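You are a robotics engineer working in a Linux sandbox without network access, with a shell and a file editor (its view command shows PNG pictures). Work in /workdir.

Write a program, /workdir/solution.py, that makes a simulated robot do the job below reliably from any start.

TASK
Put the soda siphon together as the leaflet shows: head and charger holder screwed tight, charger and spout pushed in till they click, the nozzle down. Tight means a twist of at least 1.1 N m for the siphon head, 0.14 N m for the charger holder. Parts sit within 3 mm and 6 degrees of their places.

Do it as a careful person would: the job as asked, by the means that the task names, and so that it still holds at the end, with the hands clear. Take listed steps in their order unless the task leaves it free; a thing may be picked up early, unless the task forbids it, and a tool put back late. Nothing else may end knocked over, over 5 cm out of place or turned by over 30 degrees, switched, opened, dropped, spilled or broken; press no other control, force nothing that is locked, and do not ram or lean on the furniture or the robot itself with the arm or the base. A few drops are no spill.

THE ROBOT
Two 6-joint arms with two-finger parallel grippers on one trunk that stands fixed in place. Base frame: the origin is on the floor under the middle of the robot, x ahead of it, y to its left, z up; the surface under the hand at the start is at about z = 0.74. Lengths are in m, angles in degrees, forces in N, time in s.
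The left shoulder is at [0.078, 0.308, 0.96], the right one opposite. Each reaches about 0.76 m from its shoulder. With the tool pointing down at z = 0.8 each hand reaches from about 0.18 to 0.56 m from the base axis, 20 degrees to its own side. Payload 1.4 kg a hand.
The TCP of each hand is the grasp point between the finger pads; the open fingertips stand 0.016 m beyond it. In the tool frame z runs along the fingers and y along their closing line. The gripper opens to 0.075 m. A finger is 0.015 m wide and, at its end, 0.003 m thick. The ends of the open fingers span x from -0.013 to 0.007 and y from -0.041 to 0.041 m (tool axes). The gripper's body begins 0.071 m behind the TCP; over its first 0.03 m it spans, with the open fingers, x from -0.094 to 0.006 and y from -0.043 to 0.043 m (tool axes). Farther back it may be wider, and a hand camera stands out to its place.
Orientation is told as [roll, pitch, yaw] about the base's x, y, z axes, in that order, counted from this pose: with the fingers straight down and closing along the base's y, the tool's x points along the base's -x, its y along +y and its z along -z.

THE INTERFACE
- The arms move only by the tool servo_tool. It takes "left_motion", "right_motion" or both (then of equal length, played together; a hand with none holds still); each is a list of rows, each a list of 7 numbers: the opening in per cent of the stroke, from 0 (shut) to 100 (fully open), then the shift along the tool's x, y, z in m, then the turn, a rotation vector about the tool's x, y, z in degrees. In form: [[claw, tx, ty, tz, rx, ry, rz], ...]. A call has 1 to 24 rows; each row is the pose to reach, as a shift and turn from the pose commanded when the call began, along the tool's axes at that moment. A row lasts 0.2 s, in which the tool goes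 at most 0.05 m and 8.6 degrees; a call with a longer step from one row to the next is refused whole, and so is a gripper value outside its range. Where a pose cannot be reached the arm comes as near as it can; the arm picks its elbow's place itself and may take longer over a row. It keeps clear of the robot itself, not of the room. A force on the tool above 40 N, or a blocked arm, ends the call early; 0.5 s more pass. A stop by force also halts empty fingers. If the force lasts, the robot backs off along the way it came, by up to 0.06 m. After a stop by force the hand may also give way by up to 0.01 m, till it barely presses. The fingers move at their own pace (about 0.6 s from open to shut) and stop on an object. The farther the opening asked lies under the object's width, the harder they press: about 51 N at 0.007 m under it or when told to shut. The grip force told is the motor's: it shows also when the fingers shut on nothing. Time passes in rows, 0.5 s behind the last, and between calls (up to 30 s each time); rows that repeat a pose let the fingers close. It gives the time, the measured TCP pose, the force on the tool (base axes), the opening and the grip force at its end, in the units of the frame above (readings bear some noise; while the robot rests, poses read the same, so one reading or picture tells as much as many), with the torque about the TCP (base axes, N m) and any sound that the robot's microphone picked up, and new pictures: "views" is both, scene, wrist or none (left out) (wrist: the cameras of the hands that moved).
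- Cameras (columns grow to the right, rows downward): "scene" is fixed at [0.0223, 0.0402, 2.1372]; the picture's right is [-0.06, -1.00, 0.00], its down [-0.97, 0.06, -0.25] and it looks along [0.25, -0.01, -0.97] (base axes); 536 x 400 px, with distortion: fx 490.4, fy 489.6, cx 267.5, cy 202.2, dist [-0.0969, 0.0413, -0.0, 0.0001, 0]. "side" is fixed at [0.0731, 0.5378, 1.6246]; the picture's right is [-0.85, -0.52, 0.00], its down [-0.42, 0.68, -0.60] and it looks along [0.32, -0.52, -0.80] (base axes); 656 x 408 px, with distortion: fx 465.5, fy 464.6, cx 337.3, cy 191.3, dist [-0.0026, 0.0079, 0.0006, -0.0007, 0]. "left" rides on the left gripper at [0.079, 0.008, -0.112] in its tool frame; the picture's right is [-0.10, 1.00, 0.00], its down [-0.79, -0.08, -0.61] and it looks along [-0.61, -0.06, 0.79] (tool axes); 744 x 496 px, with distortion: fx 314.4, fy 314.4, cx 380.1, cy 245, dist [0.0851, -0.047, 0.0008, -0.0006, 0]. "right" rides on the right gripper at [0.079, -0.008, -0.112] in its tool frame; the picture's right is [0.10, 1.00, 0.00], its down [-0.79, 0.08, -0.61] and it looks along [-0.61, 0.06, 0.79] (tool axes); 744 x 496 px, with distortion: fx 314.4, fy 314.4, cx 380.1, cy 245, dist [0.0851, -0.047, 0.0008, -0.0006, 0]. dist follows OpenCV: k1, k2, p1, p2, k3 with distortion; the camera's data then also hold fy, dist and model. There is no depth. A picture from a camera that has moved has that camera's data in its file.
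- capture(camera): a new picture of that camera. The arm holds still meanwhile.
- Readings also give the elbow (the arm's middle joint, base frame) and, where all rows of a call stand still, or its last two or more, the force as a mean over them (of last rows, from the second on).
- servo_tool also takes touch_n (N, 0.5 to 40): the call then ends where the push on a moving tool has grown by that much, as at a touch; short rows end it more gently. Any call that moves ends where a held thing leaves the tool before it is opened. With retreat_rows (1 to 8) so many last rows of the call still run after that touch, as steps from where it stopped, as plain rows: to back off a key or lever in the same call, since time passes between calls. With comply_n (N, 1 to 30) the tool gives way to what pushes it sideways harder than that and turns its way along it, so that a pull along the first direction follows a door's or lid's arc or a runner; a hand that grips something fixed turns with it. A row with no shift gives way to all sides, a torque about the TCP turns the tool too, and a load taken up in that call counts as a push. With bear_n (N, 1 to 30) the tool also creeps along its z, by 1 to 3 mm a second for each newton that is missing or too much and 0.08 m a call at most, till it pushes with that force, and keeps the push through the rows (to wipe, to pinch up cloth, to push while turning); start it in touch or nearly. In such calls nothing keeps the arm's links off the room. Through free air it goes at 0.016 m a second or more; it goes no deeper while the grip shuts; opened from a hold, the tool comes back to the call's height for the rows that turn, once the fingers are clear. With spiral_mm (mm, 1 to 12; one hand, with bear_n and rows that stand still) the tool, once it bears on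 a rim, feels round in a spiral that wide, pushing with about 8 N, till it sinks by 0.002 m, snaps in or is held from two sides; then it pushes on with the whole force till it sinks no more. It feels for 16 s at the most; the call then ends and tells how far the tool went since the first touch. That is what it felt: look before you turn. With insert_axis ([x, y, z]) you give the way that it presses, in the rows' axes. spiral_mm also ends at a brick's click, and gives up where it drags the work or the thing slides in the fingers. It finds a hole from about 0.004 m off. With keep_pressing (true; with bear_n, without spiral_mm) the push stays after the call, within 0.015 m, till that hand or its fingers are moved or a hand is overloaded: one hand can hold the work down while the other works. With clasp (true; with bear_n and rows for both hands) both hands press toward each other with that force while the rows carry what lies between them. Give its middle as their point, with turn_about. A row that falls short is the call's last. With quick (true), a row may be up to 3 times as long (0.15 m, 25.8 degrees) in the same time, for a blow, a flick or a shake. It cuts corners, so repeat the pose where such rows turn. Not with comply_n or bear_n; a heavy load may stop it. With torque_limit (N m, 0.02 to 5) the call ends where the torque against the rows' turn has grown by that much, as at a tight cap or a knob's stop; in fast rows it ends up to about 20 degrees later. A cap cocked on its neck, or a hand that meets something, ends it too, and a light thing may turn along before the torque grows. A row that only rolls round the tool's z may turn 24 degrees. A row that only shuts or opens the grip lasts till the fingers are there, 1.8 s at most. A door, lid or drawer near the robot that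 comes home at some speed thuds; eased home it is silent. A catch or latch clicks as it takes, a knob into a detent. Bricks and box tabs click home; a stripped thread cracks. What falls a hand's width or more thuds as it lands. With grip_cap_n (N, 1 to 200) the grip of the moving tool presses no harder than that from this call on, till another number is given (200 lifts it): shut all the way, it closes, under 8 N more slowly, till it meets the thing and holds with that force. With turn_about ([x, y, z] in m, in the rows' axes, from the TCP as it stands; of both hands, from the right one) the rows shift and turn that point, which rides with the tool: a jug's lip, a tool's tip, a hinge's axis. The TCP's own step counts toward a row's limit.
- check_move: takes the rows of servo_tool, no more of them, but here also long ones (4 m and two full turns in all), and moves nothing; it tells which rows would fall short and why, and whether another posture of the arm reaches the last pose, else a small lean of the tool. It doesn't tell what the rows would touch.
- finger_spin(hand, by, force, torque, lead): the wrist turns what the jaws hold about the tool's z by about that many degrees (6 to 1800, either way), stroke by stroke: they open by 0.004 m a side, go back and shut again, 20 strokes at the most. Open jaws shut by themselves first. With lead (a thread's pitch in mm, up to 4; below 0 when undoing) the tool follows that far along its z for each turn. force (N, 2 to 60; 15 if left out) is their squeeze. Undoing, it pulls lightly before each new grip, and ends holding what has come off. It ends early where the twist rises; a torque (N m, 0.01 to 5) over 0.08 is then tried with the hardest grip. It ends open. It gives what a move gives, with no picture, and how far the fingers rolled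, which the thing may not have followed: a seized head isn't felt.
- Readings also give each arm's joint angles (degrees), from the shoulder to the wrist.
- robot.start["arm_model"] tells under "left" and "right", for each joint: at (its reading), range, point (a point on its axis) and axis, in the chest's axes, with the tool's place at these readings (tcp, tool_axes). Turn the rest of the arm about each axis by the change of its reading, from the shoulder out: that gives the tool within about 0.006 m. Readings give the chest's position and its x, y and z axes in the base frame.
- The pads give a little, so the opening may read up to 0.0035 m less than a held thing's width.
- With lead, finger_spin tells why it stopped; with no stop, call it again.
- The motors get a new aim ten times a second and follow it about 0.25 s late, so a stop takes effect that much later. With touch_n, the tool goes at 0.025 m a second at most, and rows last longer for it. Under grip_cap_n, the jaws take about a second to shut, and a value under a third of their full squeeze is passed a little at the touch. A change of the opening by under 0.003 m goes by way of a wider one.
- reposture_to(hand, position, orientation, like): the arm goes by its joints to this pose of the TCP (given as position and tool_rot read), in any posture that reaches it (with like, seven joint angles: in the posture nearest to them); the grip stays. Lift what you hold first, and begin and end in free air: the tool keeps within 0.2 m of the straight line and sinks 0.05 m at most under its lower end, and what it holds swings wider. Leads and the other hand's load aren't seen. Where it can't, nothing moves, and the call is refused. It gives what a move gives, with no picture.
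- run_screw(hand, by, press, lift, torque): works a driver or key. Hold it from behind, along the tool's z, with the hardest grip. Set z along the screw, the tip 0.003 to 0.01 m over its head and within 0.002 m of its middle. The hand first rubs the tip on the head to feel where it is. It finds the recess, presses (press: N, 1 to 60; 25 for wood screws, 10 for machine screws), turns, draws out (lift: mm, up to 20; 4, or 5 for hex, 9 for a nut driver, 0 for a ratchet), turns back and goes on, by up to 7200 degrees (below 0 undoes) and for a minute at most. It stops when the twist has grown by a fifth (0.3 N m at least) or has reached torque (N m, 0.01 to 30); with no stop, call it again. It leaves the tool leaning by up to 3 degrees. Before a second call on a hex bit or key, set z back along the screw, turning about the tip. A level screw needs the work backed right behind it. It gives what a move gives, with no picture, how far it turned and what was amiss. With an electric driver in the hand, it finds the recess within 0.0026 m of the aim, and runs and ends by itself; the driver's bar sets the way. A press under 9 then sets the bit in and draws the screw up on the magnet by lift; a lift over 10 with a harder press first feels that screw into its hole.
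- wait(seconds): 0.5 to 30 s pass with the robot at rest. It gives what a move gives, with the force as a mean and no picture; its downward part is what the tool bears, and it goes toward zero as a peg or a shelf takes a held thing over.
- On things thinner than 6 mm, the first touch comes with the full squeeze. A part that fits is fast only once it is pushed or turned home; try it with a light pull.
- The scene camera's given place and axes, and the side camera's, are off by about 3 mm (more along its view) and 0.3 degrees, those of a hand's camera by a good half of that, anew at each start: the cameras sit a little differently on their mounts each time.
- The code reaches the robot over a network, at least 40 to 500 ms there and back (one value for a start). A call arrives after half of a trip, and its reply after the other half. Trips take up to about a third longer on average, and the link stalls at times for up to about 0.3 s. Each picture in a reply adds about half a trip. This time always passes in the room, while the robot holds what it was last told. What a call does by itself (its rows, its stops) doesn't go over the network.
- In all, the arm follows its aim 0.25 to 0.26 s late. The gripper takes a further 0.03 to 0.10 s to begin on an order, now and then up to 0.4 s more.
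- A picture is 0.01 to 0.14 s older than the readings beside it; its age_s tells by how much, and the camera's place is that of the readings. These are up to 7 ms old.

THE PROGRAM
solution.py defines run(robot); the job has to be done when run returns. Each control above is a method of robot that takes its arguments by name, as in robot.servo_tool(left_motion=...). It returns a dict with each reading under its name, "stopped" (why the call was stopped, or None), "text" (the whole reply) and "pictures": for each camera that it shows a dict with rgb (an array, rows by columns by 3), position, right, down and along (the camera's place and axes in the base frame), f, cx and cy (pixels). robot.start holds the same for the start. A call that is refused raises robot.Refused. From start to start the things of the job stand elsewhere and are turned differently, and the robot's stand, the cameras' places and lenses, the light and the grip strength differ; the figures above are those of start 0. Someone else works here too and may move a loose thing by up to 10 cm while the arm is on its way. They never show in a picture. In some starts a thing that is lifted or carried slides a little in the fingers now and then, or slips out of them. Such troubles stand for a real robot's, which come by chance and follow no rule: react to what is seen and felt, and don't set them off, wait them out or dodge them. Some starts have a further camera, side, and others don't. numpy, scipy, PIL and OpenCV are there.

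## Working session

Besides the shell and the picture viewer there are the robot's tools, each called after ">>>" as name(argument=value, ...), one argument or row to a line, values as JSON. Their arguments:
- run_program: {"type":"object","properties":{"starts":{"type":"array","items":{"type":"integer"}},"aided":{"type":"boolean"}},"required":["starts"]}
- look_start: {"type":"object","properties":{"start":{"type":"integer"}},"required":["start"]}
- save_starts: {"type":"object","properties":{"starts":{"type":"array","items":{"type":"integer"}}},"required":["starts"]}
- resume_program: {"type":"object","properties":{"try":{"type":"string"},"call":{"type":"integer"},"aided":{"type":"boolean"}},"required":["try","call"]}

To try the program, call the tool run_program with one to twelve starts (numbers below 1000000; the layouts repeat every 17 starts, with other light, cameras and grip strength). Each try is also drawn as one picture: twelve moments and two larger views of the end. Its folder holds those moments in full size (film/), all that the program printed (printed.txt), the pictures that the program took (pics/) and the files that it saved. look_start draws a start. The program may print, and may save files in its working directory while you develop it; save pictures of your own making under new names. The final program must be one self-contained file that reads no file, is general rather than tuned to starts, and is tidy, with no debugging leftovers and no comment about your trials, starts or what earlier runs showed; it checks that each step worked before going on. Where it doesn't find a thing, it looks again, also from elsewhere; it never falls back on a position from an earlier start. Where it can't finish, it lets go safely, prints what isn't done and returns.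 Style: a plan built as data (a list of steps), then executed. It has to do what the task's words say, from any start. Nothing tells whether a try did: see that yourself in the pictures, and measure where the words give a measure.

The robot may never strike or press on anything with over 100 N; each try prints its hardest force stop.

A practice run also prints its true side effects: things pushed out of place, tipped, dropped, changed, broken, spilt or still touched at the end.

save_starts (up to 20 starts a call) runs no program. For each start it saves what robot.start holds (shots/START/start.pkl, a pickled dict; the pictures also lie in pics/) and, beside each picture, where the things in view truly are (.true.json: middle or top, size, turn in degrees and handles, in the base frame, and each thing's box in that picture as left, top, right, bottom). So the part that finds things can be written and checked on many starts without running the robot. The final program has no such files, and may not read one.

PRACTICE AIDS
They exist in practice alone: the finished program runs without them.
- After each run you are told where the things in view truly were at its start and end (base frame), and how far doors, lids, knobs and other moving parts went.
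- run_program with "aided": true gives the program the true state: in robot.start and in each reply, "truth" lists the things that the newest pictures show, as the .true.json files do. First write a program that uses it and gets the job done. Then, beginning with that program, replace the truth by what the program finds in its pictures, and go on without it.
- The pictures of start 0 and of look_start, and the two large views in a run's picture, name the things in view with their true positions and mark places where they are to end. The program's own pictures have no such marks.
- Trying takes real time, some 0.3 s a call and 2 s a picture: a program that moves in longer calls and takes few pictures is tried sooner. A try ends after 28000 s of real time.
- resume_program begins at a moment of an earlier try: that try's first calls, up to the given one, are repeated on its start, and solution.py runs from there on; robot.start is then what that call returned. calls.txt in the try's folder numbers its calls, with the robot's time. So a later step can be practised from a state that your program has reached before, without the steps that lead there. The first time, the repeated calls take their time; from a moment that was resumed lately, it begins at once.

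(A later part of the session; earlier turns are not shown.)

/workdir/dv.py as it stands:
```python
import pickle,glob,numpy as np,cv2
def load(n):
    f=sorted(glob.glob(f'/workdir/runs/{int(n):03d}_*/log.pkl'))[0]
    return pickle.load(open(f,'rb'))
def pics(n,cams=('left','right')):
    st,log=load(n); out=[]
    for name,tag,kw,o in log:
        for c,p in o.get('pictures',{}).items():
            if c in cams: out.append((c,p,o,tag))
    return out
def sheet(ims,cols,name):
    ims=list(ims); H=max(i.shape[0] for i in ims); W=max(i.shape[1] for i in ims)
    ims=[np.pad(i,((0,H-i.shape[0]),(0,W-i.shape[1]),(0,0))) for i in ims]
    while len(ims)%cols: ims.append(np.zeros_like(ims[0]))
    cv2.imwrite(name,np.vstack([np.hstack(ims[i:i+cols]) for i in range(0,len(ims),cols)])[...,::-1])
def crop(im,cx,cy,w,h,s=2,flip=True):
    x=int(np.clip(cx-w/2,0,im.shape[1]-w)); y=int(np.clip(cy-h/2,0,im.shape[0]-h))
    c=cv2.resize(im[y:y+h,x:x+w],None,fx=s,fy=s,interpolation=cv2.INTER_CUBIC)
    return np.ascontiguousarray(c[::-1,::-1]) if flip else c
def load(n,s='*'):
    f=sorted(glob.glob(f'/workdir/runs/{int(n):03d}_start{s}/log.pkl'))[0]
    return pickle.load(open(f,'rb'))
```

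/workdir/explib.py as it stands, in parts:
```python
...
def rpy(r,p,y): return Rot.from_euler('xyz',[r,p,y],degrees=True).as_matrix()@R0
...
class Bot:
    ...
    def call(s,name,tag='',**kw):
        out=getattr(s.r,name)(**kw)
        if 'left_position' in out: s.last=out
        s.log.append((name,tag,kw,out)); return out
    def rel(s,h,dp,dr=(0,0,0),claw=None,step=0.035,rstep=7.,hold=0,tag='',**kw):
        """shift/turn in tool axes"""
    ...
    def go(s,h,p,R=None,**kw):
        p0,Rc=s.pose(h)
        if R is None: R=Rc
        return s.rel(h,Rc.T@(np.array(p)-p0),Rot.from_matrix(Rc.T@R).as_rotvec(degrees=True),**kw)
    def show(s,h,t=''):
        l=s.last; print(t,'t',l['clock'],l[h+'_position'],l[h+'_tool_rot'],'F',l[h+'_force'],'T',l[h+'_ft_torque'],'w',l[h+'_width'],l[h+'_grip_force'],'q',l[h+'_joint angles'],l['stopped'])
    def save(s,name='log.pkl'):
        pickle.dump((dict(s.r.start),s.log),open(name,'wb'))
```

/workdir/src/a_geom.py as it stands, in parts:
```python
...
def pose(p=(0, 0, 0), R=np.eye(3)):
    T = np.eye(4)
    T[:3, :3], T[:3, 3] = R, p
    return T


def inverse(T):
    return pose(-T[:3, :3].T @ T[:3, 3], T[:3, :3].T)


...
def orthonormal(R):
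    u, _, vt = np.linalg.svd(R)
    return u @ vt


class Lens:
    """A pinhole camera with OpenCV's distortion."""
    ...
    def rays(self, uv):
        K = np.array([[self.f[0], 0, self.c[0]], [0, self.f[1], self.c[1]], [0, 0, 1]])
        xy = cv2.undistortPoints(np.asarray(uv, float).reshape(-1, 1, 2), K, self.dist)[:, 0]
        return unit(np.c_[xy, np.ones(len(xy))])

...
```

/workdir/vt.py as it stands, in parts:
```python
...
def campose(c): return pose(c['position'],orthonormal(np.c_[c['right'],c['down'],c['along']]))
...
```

View /workdir/v/a.png

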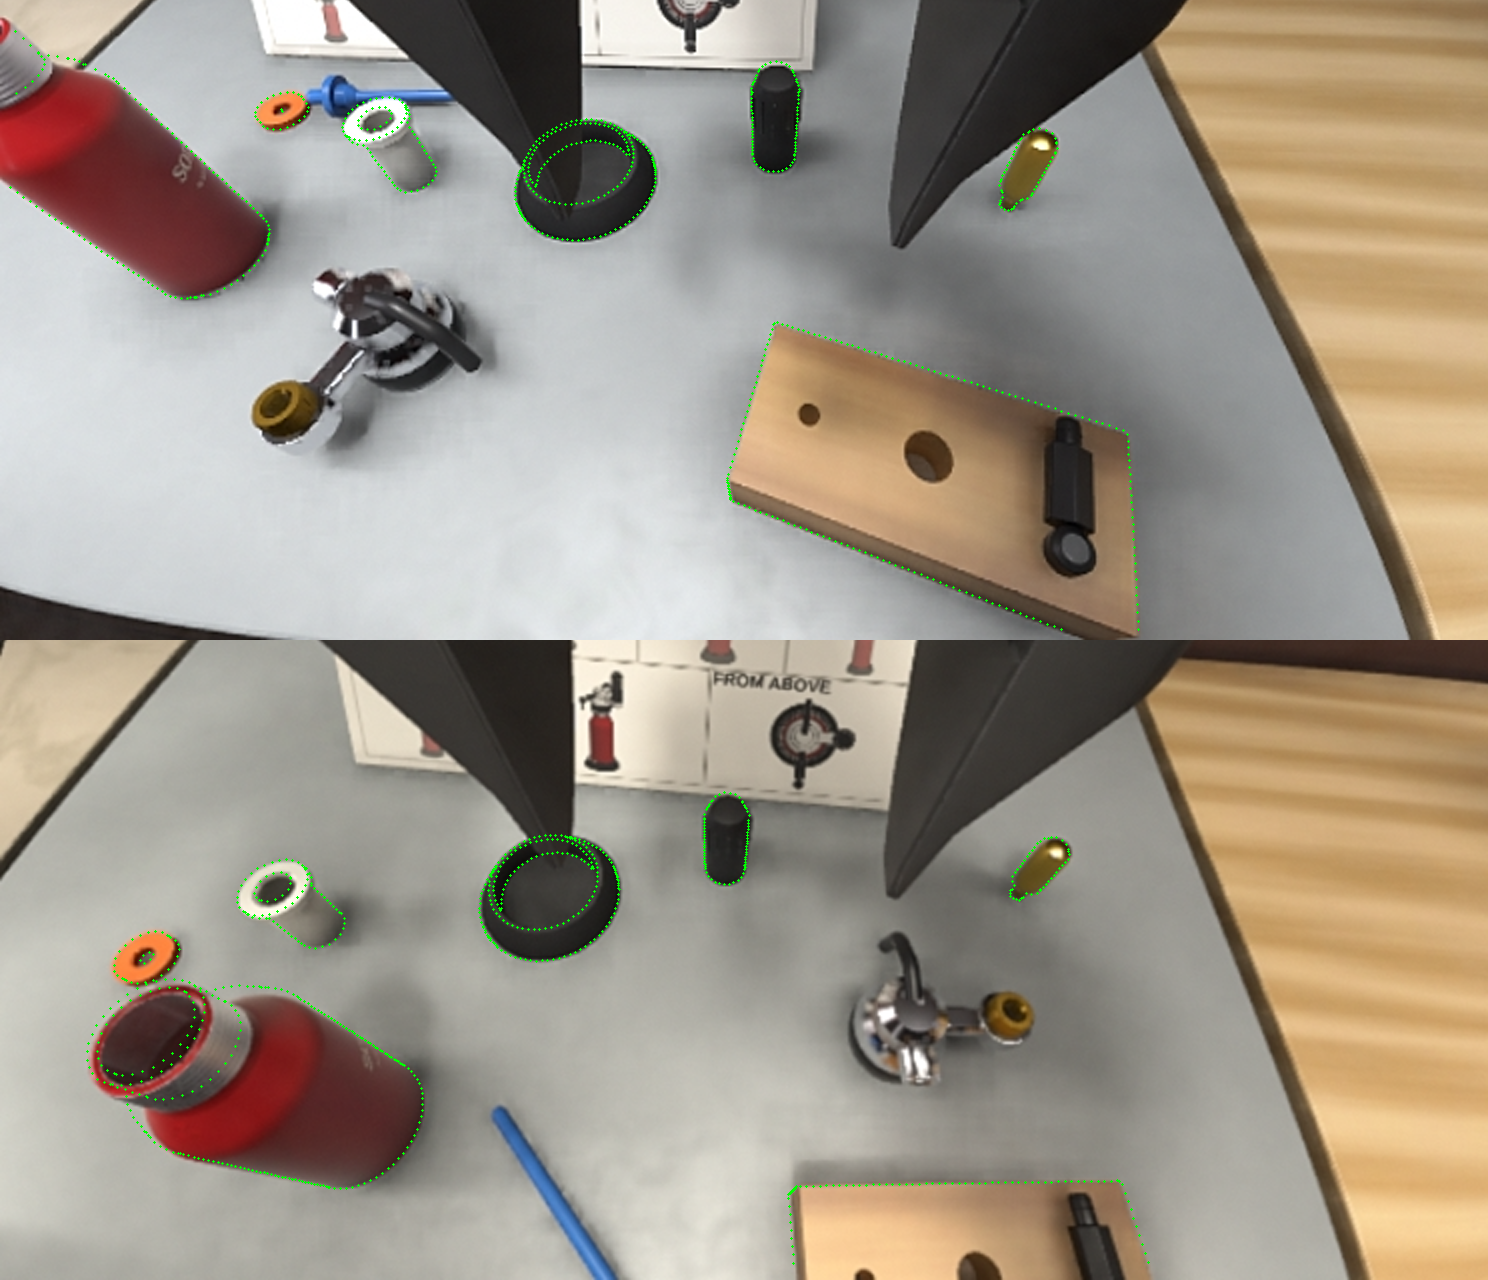

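```bash
cd /workdir; cat > main_a.py <<'E'
def camgo(b,h,target,dist,yaw,pitch,roll=0,ang=16,**kw):
    R=rpy(roll,pitch,0); R=Rot.from_euler('z',yaw,degrees=True).as_matrix()@R
    d=R@np.array([-np.sin(np.radians(ang)),0,np.cos(np.radians(ang))])
    cam=np.array(target)-d*dist
    p=cam-R@np.array([0.079,0,-0.112])
    b.go(h,p,R,hold=2,**kw); b.show(h)
def run(robot):
    b=Bot(robot)
    T={t['name']:np.array(t['centre']) for t in robot.start['truth']}
    b.go('left',[0.3,0.45,0.98],rpy(0,0,0))
    b.go('right',[0.33,-0.12,0.86],rpy(0,30,0))
    for c in [100,75,50,25,0,100]:
        b.rel('right',[0,0,0],claw=c,hold=4,views='wrist',tag='open')
    b.go('right',[0.33,-0.1,0.98],rpy(0,0,0))
    b.go('left',[0.30,0.22,0.98],rpy(0,30,0))
    for c in [100,75,50,25,0,100]:
        b.rel('left',[0,0,0],claw=c,hold=4,views='wrist',tag='open')
    b.go('left',[0.30,0.13,1.02],rpy(0,-60,-80),hold=2,views='wrist',tag='hand')
    b.go('right',[0.33,-0.05,0.93],rpy(0,0,0),hold=2); b.call('capture',camera='left',tag='hand')
    b.go('right',[0.33,-0.05,0.93],rpy(0,0,45),hold=2); b.call('capture',camera='left',tag='hand')
    b.go('right',[0.33,-0.05,0.93],rpy(0,0,-45),hold=2); b.call('capture',camera='left',tag='hand')
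    b.go('right',[0.33,-0.05,0.93],rpy(0,0,0),hold=2,claw=0); b.call('capture',camera='left',tag='hand')
    b.go('right',[0.33,-0.3,0.98],rpy(0,0,0),claw=100)
    h='left'
    b.go(h,[0.30,0.25,0.98],rpy(0,-30,-50))
    camgo(b,h,T['siphon bottle']+[0,0,0.03],0.2,-45,-50,views='wrist',tag='side')
    b.go(h,[0.30,0.15,1.0],rpy(0,-30,-80))
    camgo(b,h,T['siphon head'],0.19,-100,-42,views='wrist',tag='side')
    camgo(b,h,T['siphon head'],0.19,-70,-42,views='wrist',tag='side')
    b.go(h,[0.30,0.0,1.0],rpy(0,-30,-60))
    b.go(h,[0.3,0.45,0.98],rpy(0,0,0))
    h='right'
    b.go(h,[0.45,-0.1,0.95],rpy(0,-30,45))
    camgo(b,h,T['neck sleeve'],0.16,50,-40,views='wrist',tag='side')
    camgo(b,h,T['riser tube']+[0,0.03,0],0.17,45,-20,views='wrist',tag='side')
    b.go(h,[0.45,-0.1,0.95],rpy(0,-30,45))
    camgo(b,h,T['soda charger'],0.17,0,-42,views='wrist',tag='side')
    camgo(b,h,T['charger holder'],0.18,15,-42,views='wrist',tag='side')
    b.go(h,[0.45,-0.1,0.95],rpy(0,-30,45))
    b.save()
E
cat explib.py kin.py main_a.py > solution.py
```

```text
(no output)
```

>>> run_program(
  starts=[0],
  aided=true,
)

```text
start 0: the program ran to its end; ended at 84 s after 40 calls; force stops 0; side effects: none; picture: runs/005_start0/film.png
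truly, at the start (base frame, m): siphon foot middle [0.489, -0.088, 0.751], turned 30.0 degrees; siphon bottle middle [0.423, 0.121, 0.822], turned 33.0 degrees; neck sleeve middle [0.487, 0.026, 0.768], turned -180.0 degrees; riser tube middle [0.552, 0.033, 0.75], turned -172.0 degrees; head gasket middle [0.537, 0.142, 0.743], turned 130.0 degrees; siphon head middle [0.352, -0.027, 0.774], turned 160.0 degrees; siphon spout middle [0.319, -0.327, 0.778], turned -104.0 degrees; soda charger middle [0.485, -0.351, 0.772], turned 150.0 degrees; charger holder middle [0.517, -0.209, 0.777], turned -31.0 degrees; ice block middle [0.31, 0.47, 0.757], turned -96.0 degrees; drying block middle [0.329, -0.278, 0.76], turned -104.0 degrees; ice block middle [0.31, 0.53, 0.757], turned -82.0 degrees; ice dish middle [0.31, 0.5, 0.744], turned -90.0 degrees; gold strainer lid middle [0.415, 0.43, 0.764], turned -90.0 degrees; gold shaker tin middle [0.415, 0.535, 0.795], turned -90.0 degrees; gold shaker cap middle [0.51, 0.43, 0.751], turned -90.0 degrees
truly, at the end (base frame, m): siphon foot middle [0.489, -0.088, 0.751], turned 30.0 degrees; siphon bottle middle [0.423, 0.121, 0.822], turned 33.0 degrees; neck sleeve middle [0.487, 0.026, 0.768], turned -180.0 degrees; riser tube middle [0.552, 0.033, 0.75], turned -172.0 degrees; head gasket middle [0.537, 0.142, 0.743], turned 130.0 degrees; siphon head middle [0.352, -0.027, 0.774], turned 160.0 degrees; siphon spout middle [0.319, -0.327, 0.778], turned -104.0 degrees; soda charger middle [0.485, -0.351, 0.772], turned 150.0 degrees; charger holder middle [0.517, -0.209, 0.777], turned -31.0 degrees; ice block middle [0.31, 0.47, 0.757], turned -96.0 degrees; ice block middle [0.31, 0.53, 0.757], turned -82.0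 degrees; gold shaker tin middle [0.415, 0.535, 0.795], turned -90.0 degrees; ice dish middle [0.31, 0.5, 0.744], turned -90.0 degrees; gold strainer lid middle [0.415, 0.43, 0.764], turned -90.0 degrees; leaflet middle [0.691, -0.024, 0.873], turned -90.0 degrees; drying block middle [0.329, -0.278, 0.76], turned -104.0 degrees
 t 55.0 [0.3941, 0.1625, 0.9277] [1.1, -48.9, -44.4] F [0.0, 0.8, 2.6] T [0.05, 0.1, -0.04] w 0.0749 0.1 q [15.3, -6.8, 0.0, 134.0, 7.3, 69.5, -20.0] None
 t 59.7 [0.3429, 0.0114, 0.8398] [-2.7, -40.0, -98.8] F [-4.6, 3.5, 1.0] T [0.09, 0.03, 0.07] w 0.0749 0.0 q [35.8, 25.7, 0.0, 109.7, 26.6, 53.6, -58.0] None
 t 62.0 [0.3427, -0.0083, 0.8387] [-1.1, -42.3, -70.9] F [3.8, -2.9, -1.4] T [0.02, 0.07, -0.06] w 0.0749 0.0 q [41.8, 19.4, 0.0, 123.6, -1.0, 69.8, -22.6] None
 t 72.5 [0.489, 0.0329, 0.8283] [-1.4, -40.8, 52.9] F [-5.7, -3.7, 1.1] T [-0.1, 0.05, 0.01] w 0.0751 0.0 q [35.9, 42.4, 0.0, 88.6, 9.2, 80.3, -13.0] None
 t 74.0 [0.5537, 0.0715, 0.8298] [-0.4, -32.8, 48.3] F [-3.4, -2.8, 1.4] T [0.05, -0.04, 0.05] w 0.0751 0.0 q [36.0, 75.9, 0.0, 20.7, 51.2, 83.7, -10.4] None
 t 79.5 [0.4716, -0.3545, 0.8405] [-0.6, -41.3, 1.4] F [0.7, 0.0, 2.3] T [0.0, 0.13, 0.0] w 0.0751 0.1 q [-9.2, 17.0, 0.0, 126.7, -4.7, 83.7, -8.0] None
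 t 81.8 [0.496, -0.2126, 0.8425] [0.8, -43.0, 15.0] F [-4.3, -0.2, 1.2] T [0.04, -0.02, 0.07] w 0.0751 0.1 q [10.2, 21.4, 0.0, 120.9, -5.2, 85.9, -3.5] None
```

```bash
cd /workdir; python3 -c "
from dv import *
P=pics(5)
print([(c,t) for c,p,o,t in P])
g=lambda im:(255*(im/255.)**0.6).astype(np.uint8)
sheet([g(P[i][1]['rgb']) for i in (0,2,4,6,13,14)],2,'v/a.png')
sheet([g(crop(p['rgb'],370,150,300,300,s=1.6)) for c,p,o,t in P if t=='side'],4,'v/b.png')
"
```

```text
[('right', 'open'), ('right', 'open'), ('right', 'open'), ('right', 'open'), ('right', 'open'), ('right', 'open'), ('left', 'open'), ('left', 'open'), ('left', 'open'), ('left', 'open'), ('left', 'open'), ('left', 'open'), ('left', 'hand'), ('left', 'hand'), ('left', 'hand'), ('left', 'hand'), ('left', 'hand'), ('left', 'side'), ('left', 'side'), ('left', 'side'), ('right', 'side'), ('right', 'side'), ('right', 'side'), ('right', 'side')]
```

View /workdir/v/a.png

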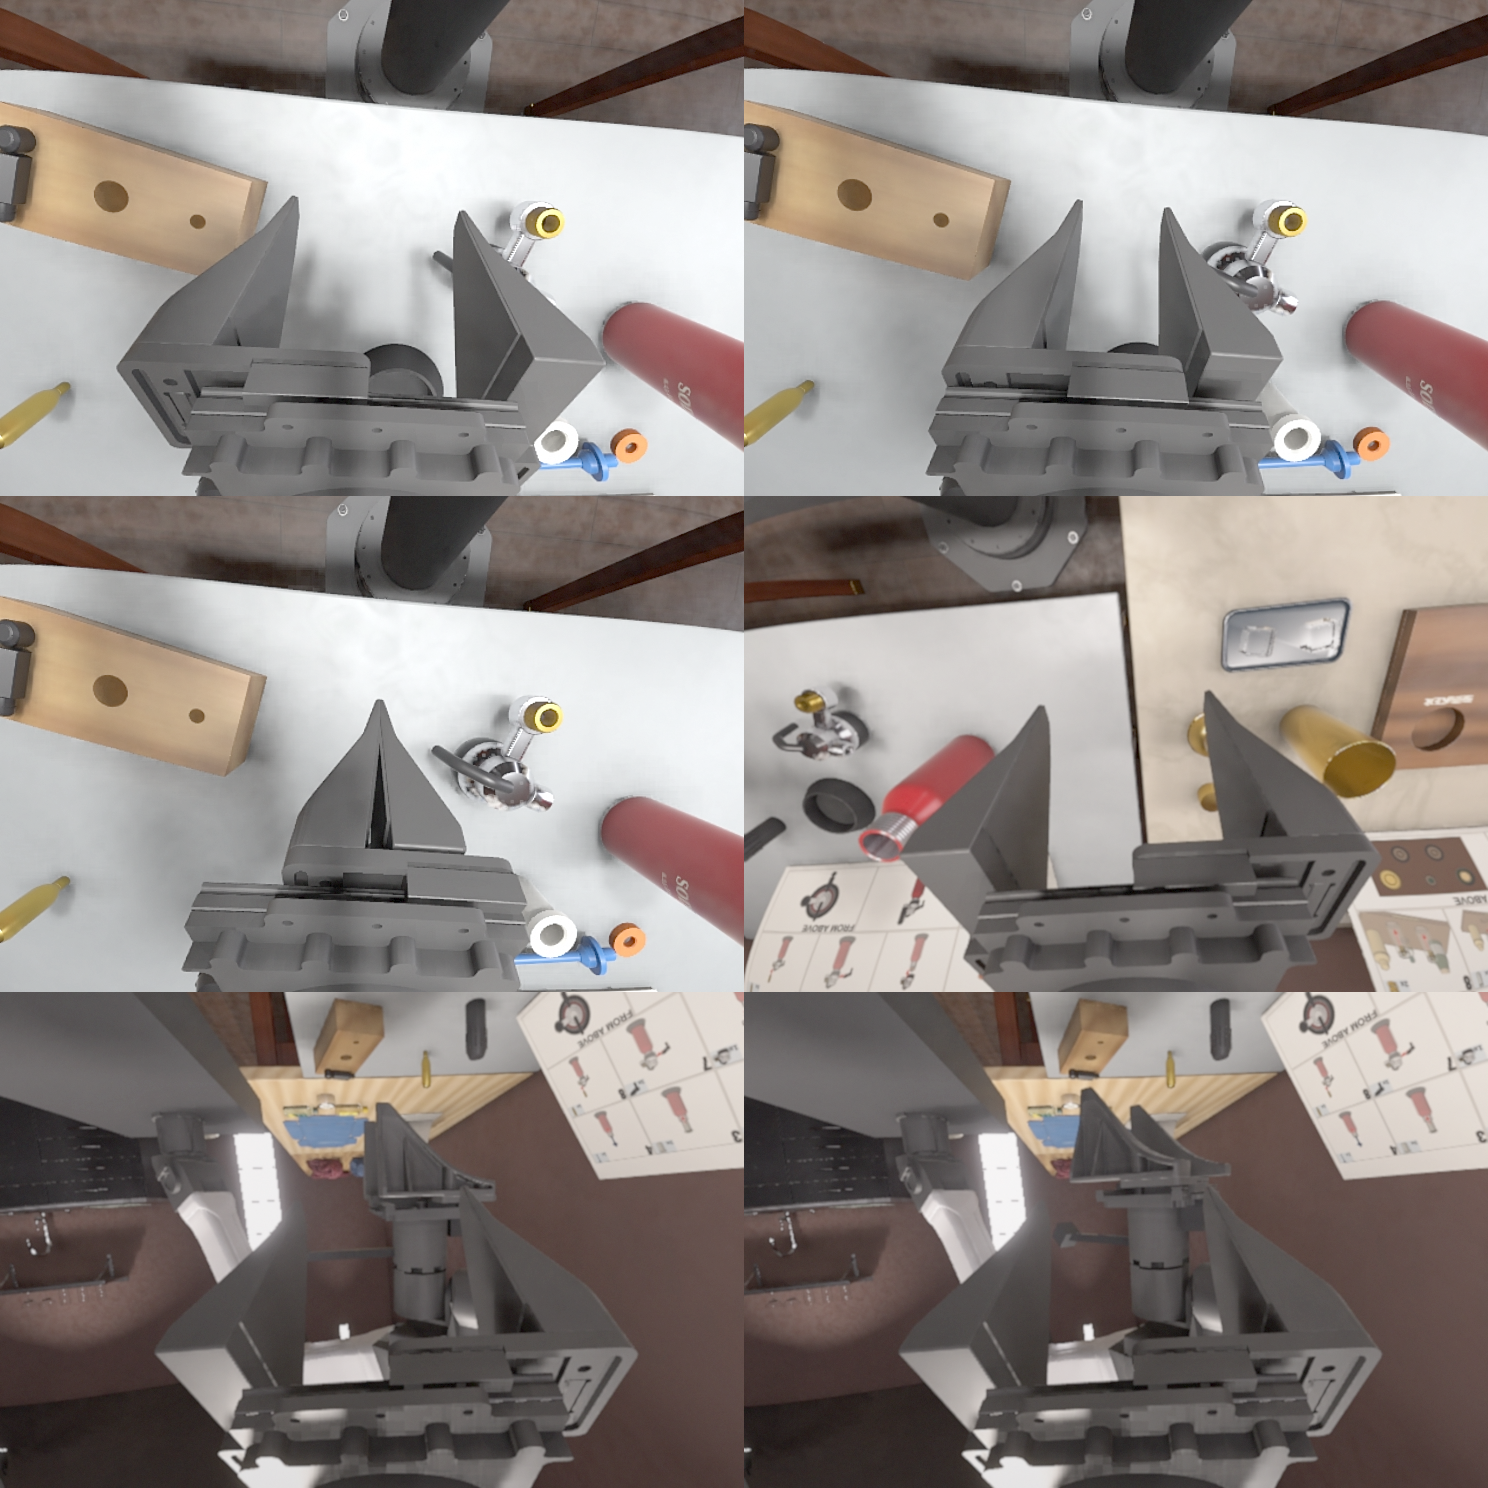

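View /workdir/v/b.png

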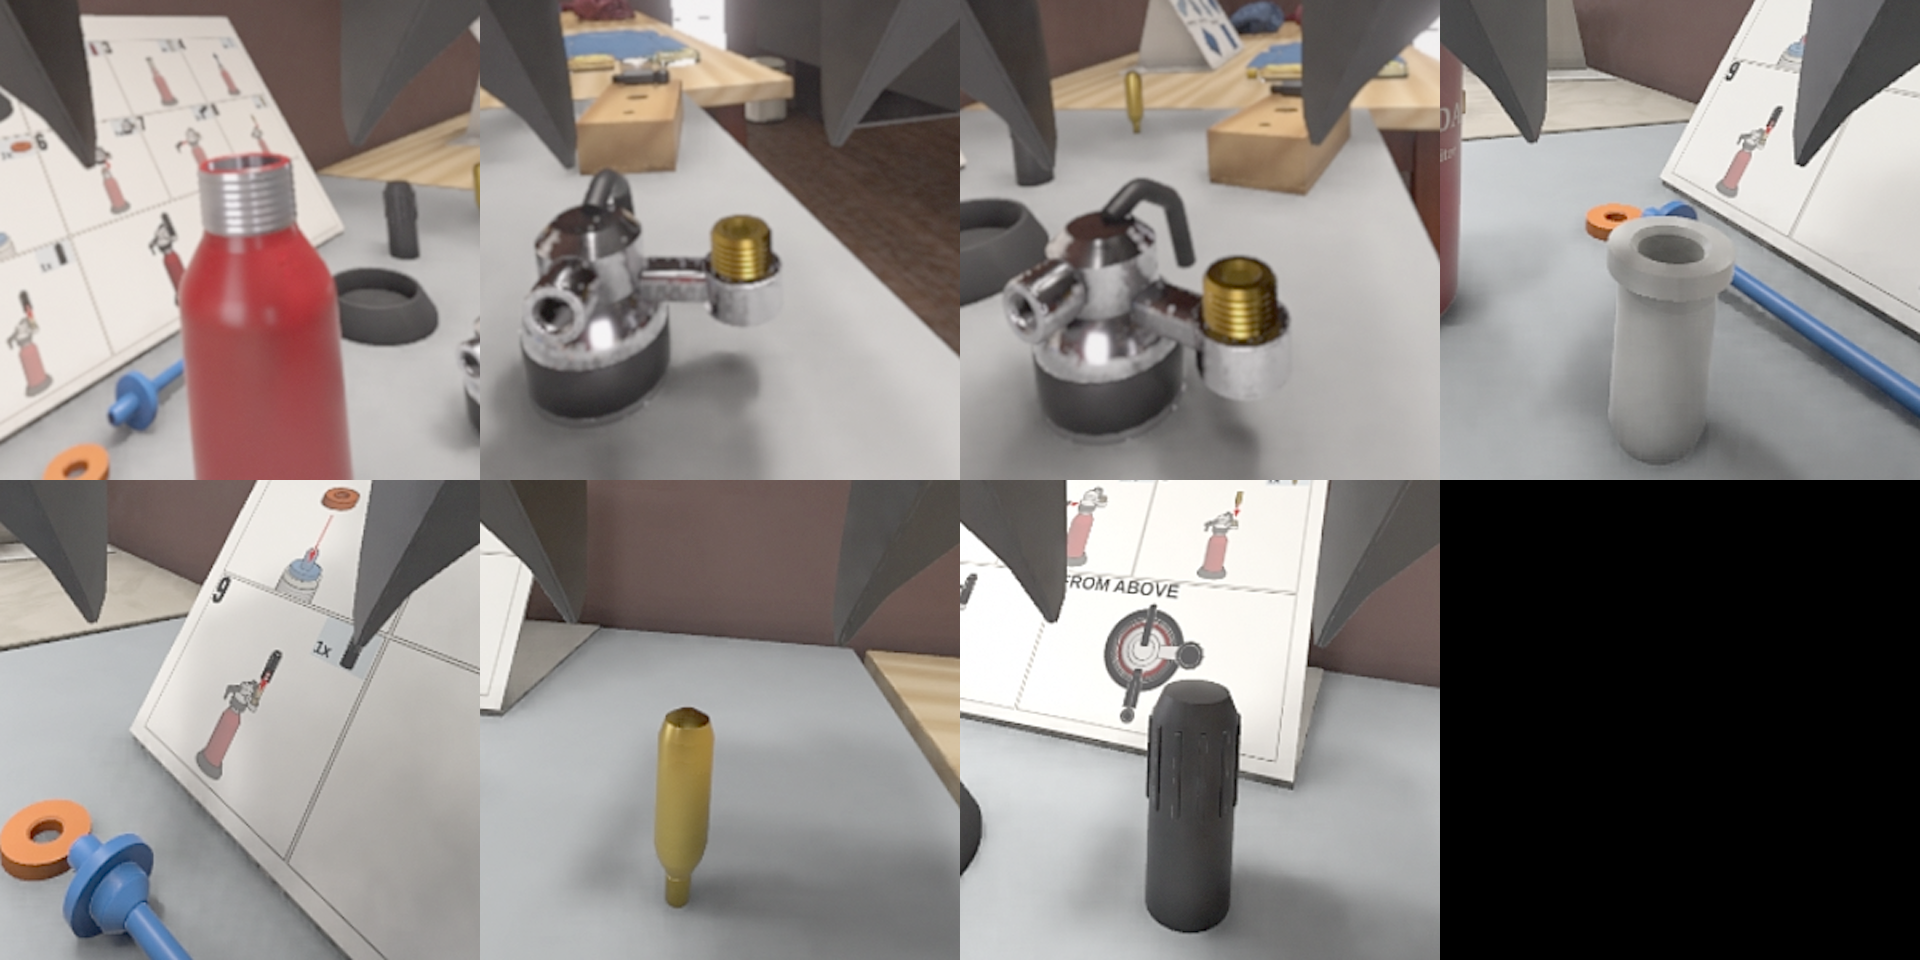

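```bash
cd /workdir; cat >> dv.py <<'E'
def grid(im,x0,y0,w,h,s,step=20,gamma=0.6):
    c=cv2.resize((255*(im[y0:y0+h,x0:x0+w]/255.)**gamma).astype(np.uint8),None,fx=s,fy=s,interpolation=cv2.INTER_CUBIC)
    for x in range((x0+step-1)//step*step,x0+w,step):
        for y in range((y0+step-1)//step*step,y0+h,step):
            cv2.circle(c,(int((x-x0+.5)*s),int((y-y0+.5)*s)),1,(255,0,0),-1)
        cv2.putText(c,str(x),(int((x-x0+.5)*s)-12,10),0,0.38,(0,0,255),1)
    for y in range((y0+step-1)//step*step,y0+h,step): cv2.putText(c,str(y),(0,int((y-y0+.5)*s)+4),0,0.38,(0,0,255),1)
    return c
E
python3 -c "
from dv import *
P=pics(5)
print([P[i][2]['right_width'] for i in range(6)])
sheet([grid(P[0][1]['rgb'],100,185,520,230,3),grid(P[3][1]['rgb'],100,185,520,230,3)],1,'v/a.png')
"
```

```text
[0.0752, 0.0561, 0.0378, 0.0189, 0.0, 0.0751]
```

View /workdir/v/a.png

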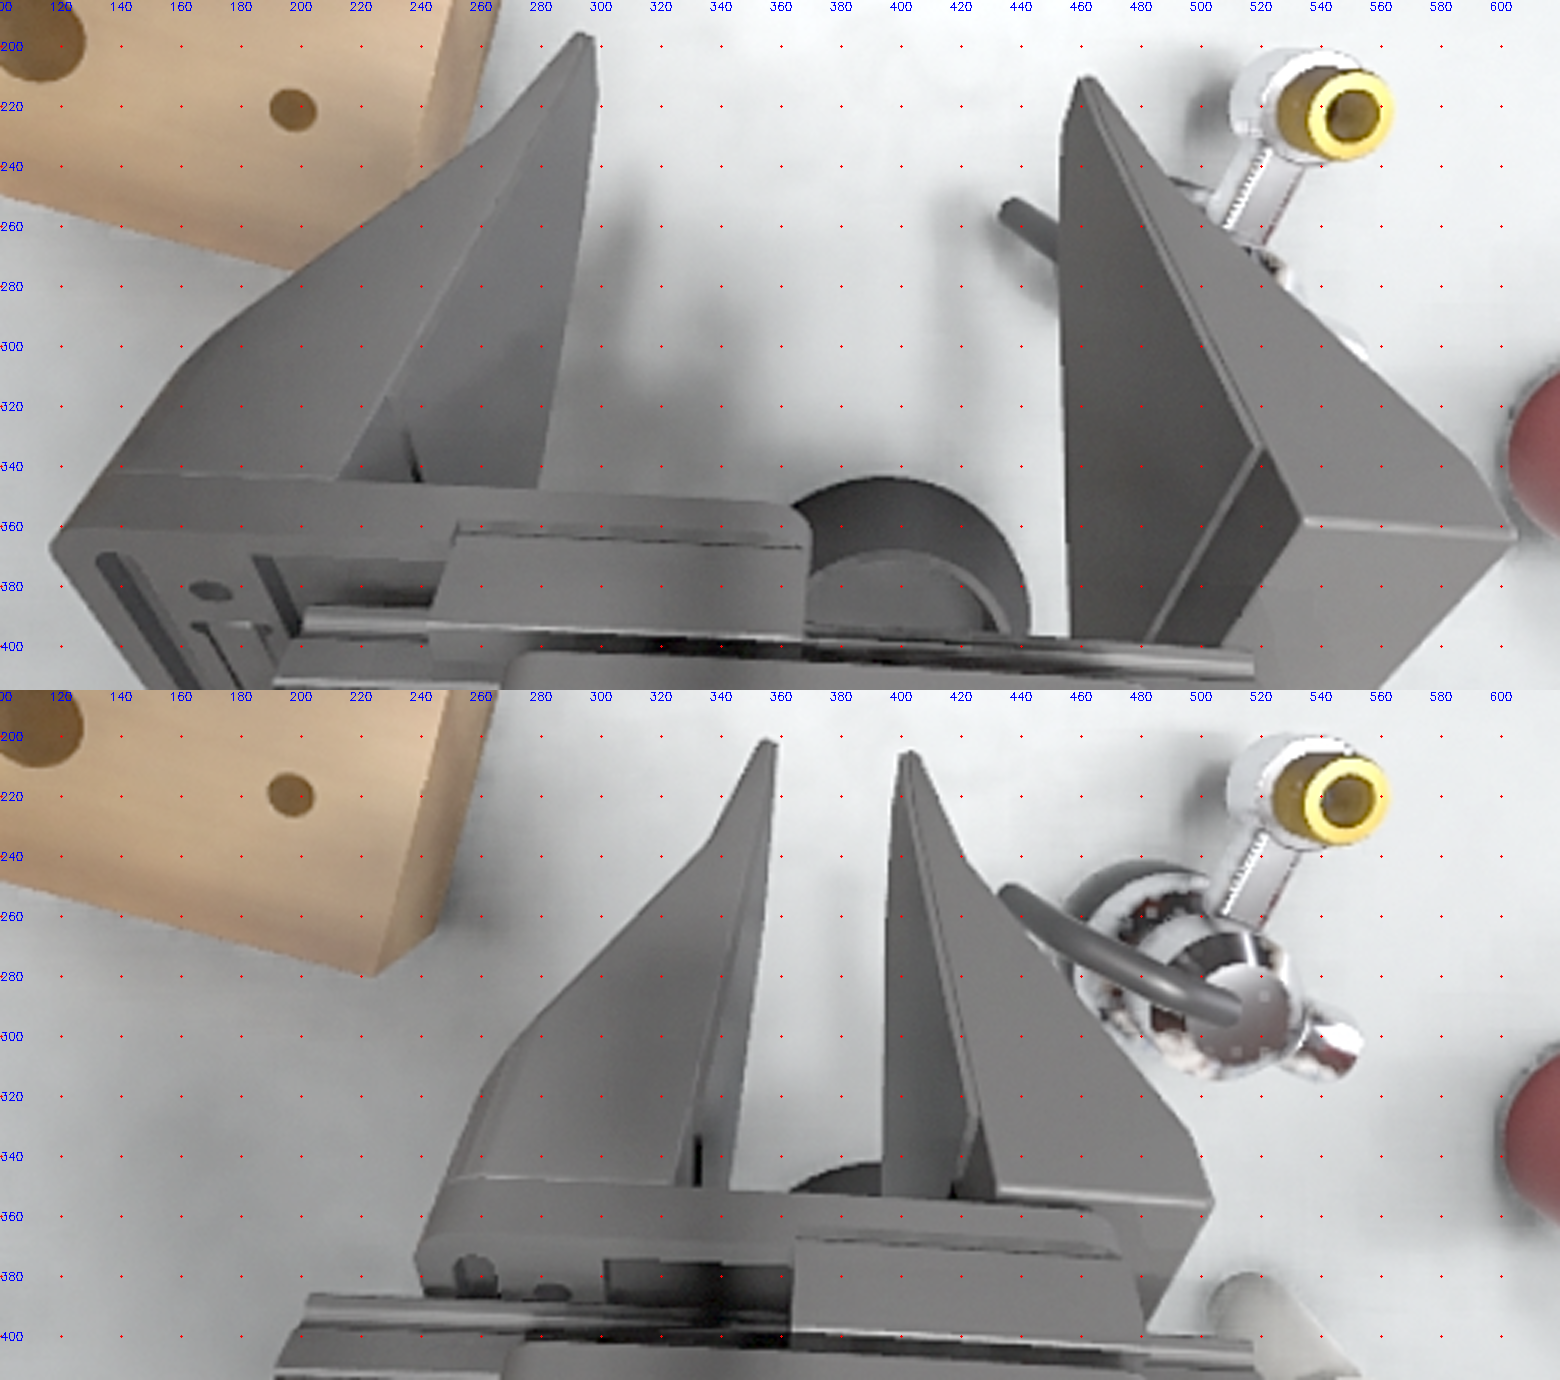

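```bash
cd /workdir; cat > an3.py <<'E'
from vt import *; from explib import rpy
np.set_printoptions(precision=1,suppress=True,linewidth=200)
P=pics(5)
for h in ['right','left']:
  Ms=[inverse(pose(o[c+'_position'],rpy(*o[c+'_tool_rot'])))@campose(p) for c,p,o,t in pics(4)+P if c==h]
  M=np.mean(Ms,0); print(h,np.array2string(M[:3,3]*1000,precision=2),np.array2string(orthonormal(M[:3,:3]).T,precision=4))
  if h=='right': MR=pose(M[:3,3],orthonormal(M[:3,:3]))
L=Lens(P[0][1])
def tri(sg,a,b):
    A=np.zeros((3,3));B=np.zeros(3)
    for uv,w in ((a,.0752),(b,.0189)):
        r=MR[:3,:3]@L.rays([uv])[0]; p=MR[:3,3]-sg*Y*w/2; N=np.eye(3)-np.outer(r,r); A+=N;B+=N@p
    return np.linalg.solve(A,B)*1000
for n,sg,a,b in [('tip out',-1,(292,195),(354,201)),('tip in',-1,(297.5,197),(358.5,202.5)),('bend',-1,(263,229),(336,237)),('bend2',-1,(168,297),(270,303)),('base out',-1,(134,341),(249,346)),('base in',-1,(211,344),(324,349)),('base top',-1,(117,366),(238,373)),('slider',-1,(369,360),(472,364)),
  ('tip in',1,(460,210.5),(400,205.5)),('tip out',1,(465,211),(405,205.5)),('bend',1,(487,242),(422,241)),('bend2',1,(590,338),(497,333)),('base out',1,(605,364),(504.5,355.5)),('base in',1,(534,358),(432,351)),('pad',1,(519,334),(425,327))]:
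    print(n,sg,tri(sg,a,b))
def onplane(uv,y):
    r=MR[:3,:3]@L.rays([uv])[0]; return (MR[:3,3]+r*(y-MR[1,3])/r[1])*1000
for uv in [(297.5,197),(299,215),(296,240),(290,280),(284,320),(279,347),(265,252),(228,316)]: print(uv,onplane(uv,-.0376))
for uv in [(460,210.5),(455,222),(453,237),(453,280),(455,330),(456.5,396),(485,397),(517,333),(480,255)]: print(uv,onplane(uv,.0376))
def onx(uv,x):
    r=MR[:3,:3]@L.rays([uv])[0]; return (MR[:3,3]+r*(x-MR[0,3])/r[0])*1000
print(onx((202,387),0.0),onx((517,401),0.0),onx((190,420),0),onx((185,470),0))
E
python3 an3.py
```

```text
right [  79.11   -7.99 -111.44] [[ 0.0979  0.9952 -0.0003]
 [-0.7871  0.0772 -0.6119]
 [-0.609   0.0601  0.7909]]Traceback (most recent call last):
  File "/workdir/an3.py", line 5, in <module>
    Ms=[inverse(pose(o[c+'_position'],rpy(*o[c+'_tool_rot'])))@campose(p) for c,p,o,t in pics(4)+P if c==h]
                     ~^^^^^^^^^^^^^^^
KeyError: 'left_position'
```

```bash
cd /workdir; sed -i "s/if c==h\]/if c==h and c+'_position' in o]/" an3.py; python3 an3.py; python3 -c "
from dv import *
o=pics(5)[13][2]; print({k:v for k,v in o.items() if k not in('pictures','truth')}, o.keys())"
```

```text
right [  79.11   -7.99 -111.44] [[ 0.0979  0.9952 -0.0003]
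 [-0.7871  0.0772 -0.6119]
 [-0.609   0.0601  0.7909]]
left [  79.02    7.41 -112.53] [[-0.097   0.9953  0.0002]
 [-0.7871 -0.0765 -0.612 ]
 [-0.6091 -0.0596  0.7908]]
tip out -1 [ 5.2 -3.4 16.6]
tip in -1 [ 3.7 -1.3 17.9]
bend -1 [  4.1  -8.7 -10.3]
bend2 -1 [  5.1 -24.  -47.4]
base out -1 [  3.3 -25.8 -60.8]
base in -1 [  5.7  -6.  -62.3]
base top -1 [  2.  -26.4 -67.3]
slider -1 [  2.8  34.2 -62.6]
tip in 1 [ 5.7 -0.9 14.9]
tip out 1 [ 5.9  1.3 14.7]
bend 1 [ 0.9  8.3 -3.4]
bend2 1 [  4.1  25.  -52. ]
base out 1 [  4.5  24.4 -60.2]
base in 1 [  5.2   4.  -60.7]
pad 1 [  4.4   3.2 -52.3]
(297.5, 197) [  6.8 -37.6  12.5]
(299, 215) [ -2.8 -37.6  12.8]
(296, 240) [-10.5 -37.6   3.8]
(290, 280) [-20.9 -37.6 -11.5]
(284, 320) [-30.7 -37.6 -25.2]
(279, 347) [-35.6 -37.6 -34.8]
(265, 252) [ 13.5 -37.6 -34.3]
(228, 316) [ 16.8 -37.6 -62.2]
(460, 210.5) [ 4.2 37.6 17.5]
(455, 222) [-3.8 37.6 19.7]
(453, 237) [-10.6  37.6  16.2]
(453, 280) [-23.8  37.6  -0.9]
(455, 330) [-36.   37.6 -20.8]
(456.5, 396) [-51.5  37.6 -42.7]
(485, 397) [-23.6  37.6 -57.1]
(517, 333) [  8.7  37.6 -55.4]
(480, 255) [  6.1  37.6 -18. ]
[  0.  -43.5 -70.3] [  0.   35.4 -70.1] [  0.  -42.8 -77.8] [  0.  -39.4 -87.2]
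{'stopped': None, 'text': 'taken', 'taken': ''} dict_keys(['stopped', 'text', 'taken', 'truth', 'pictures'])
```

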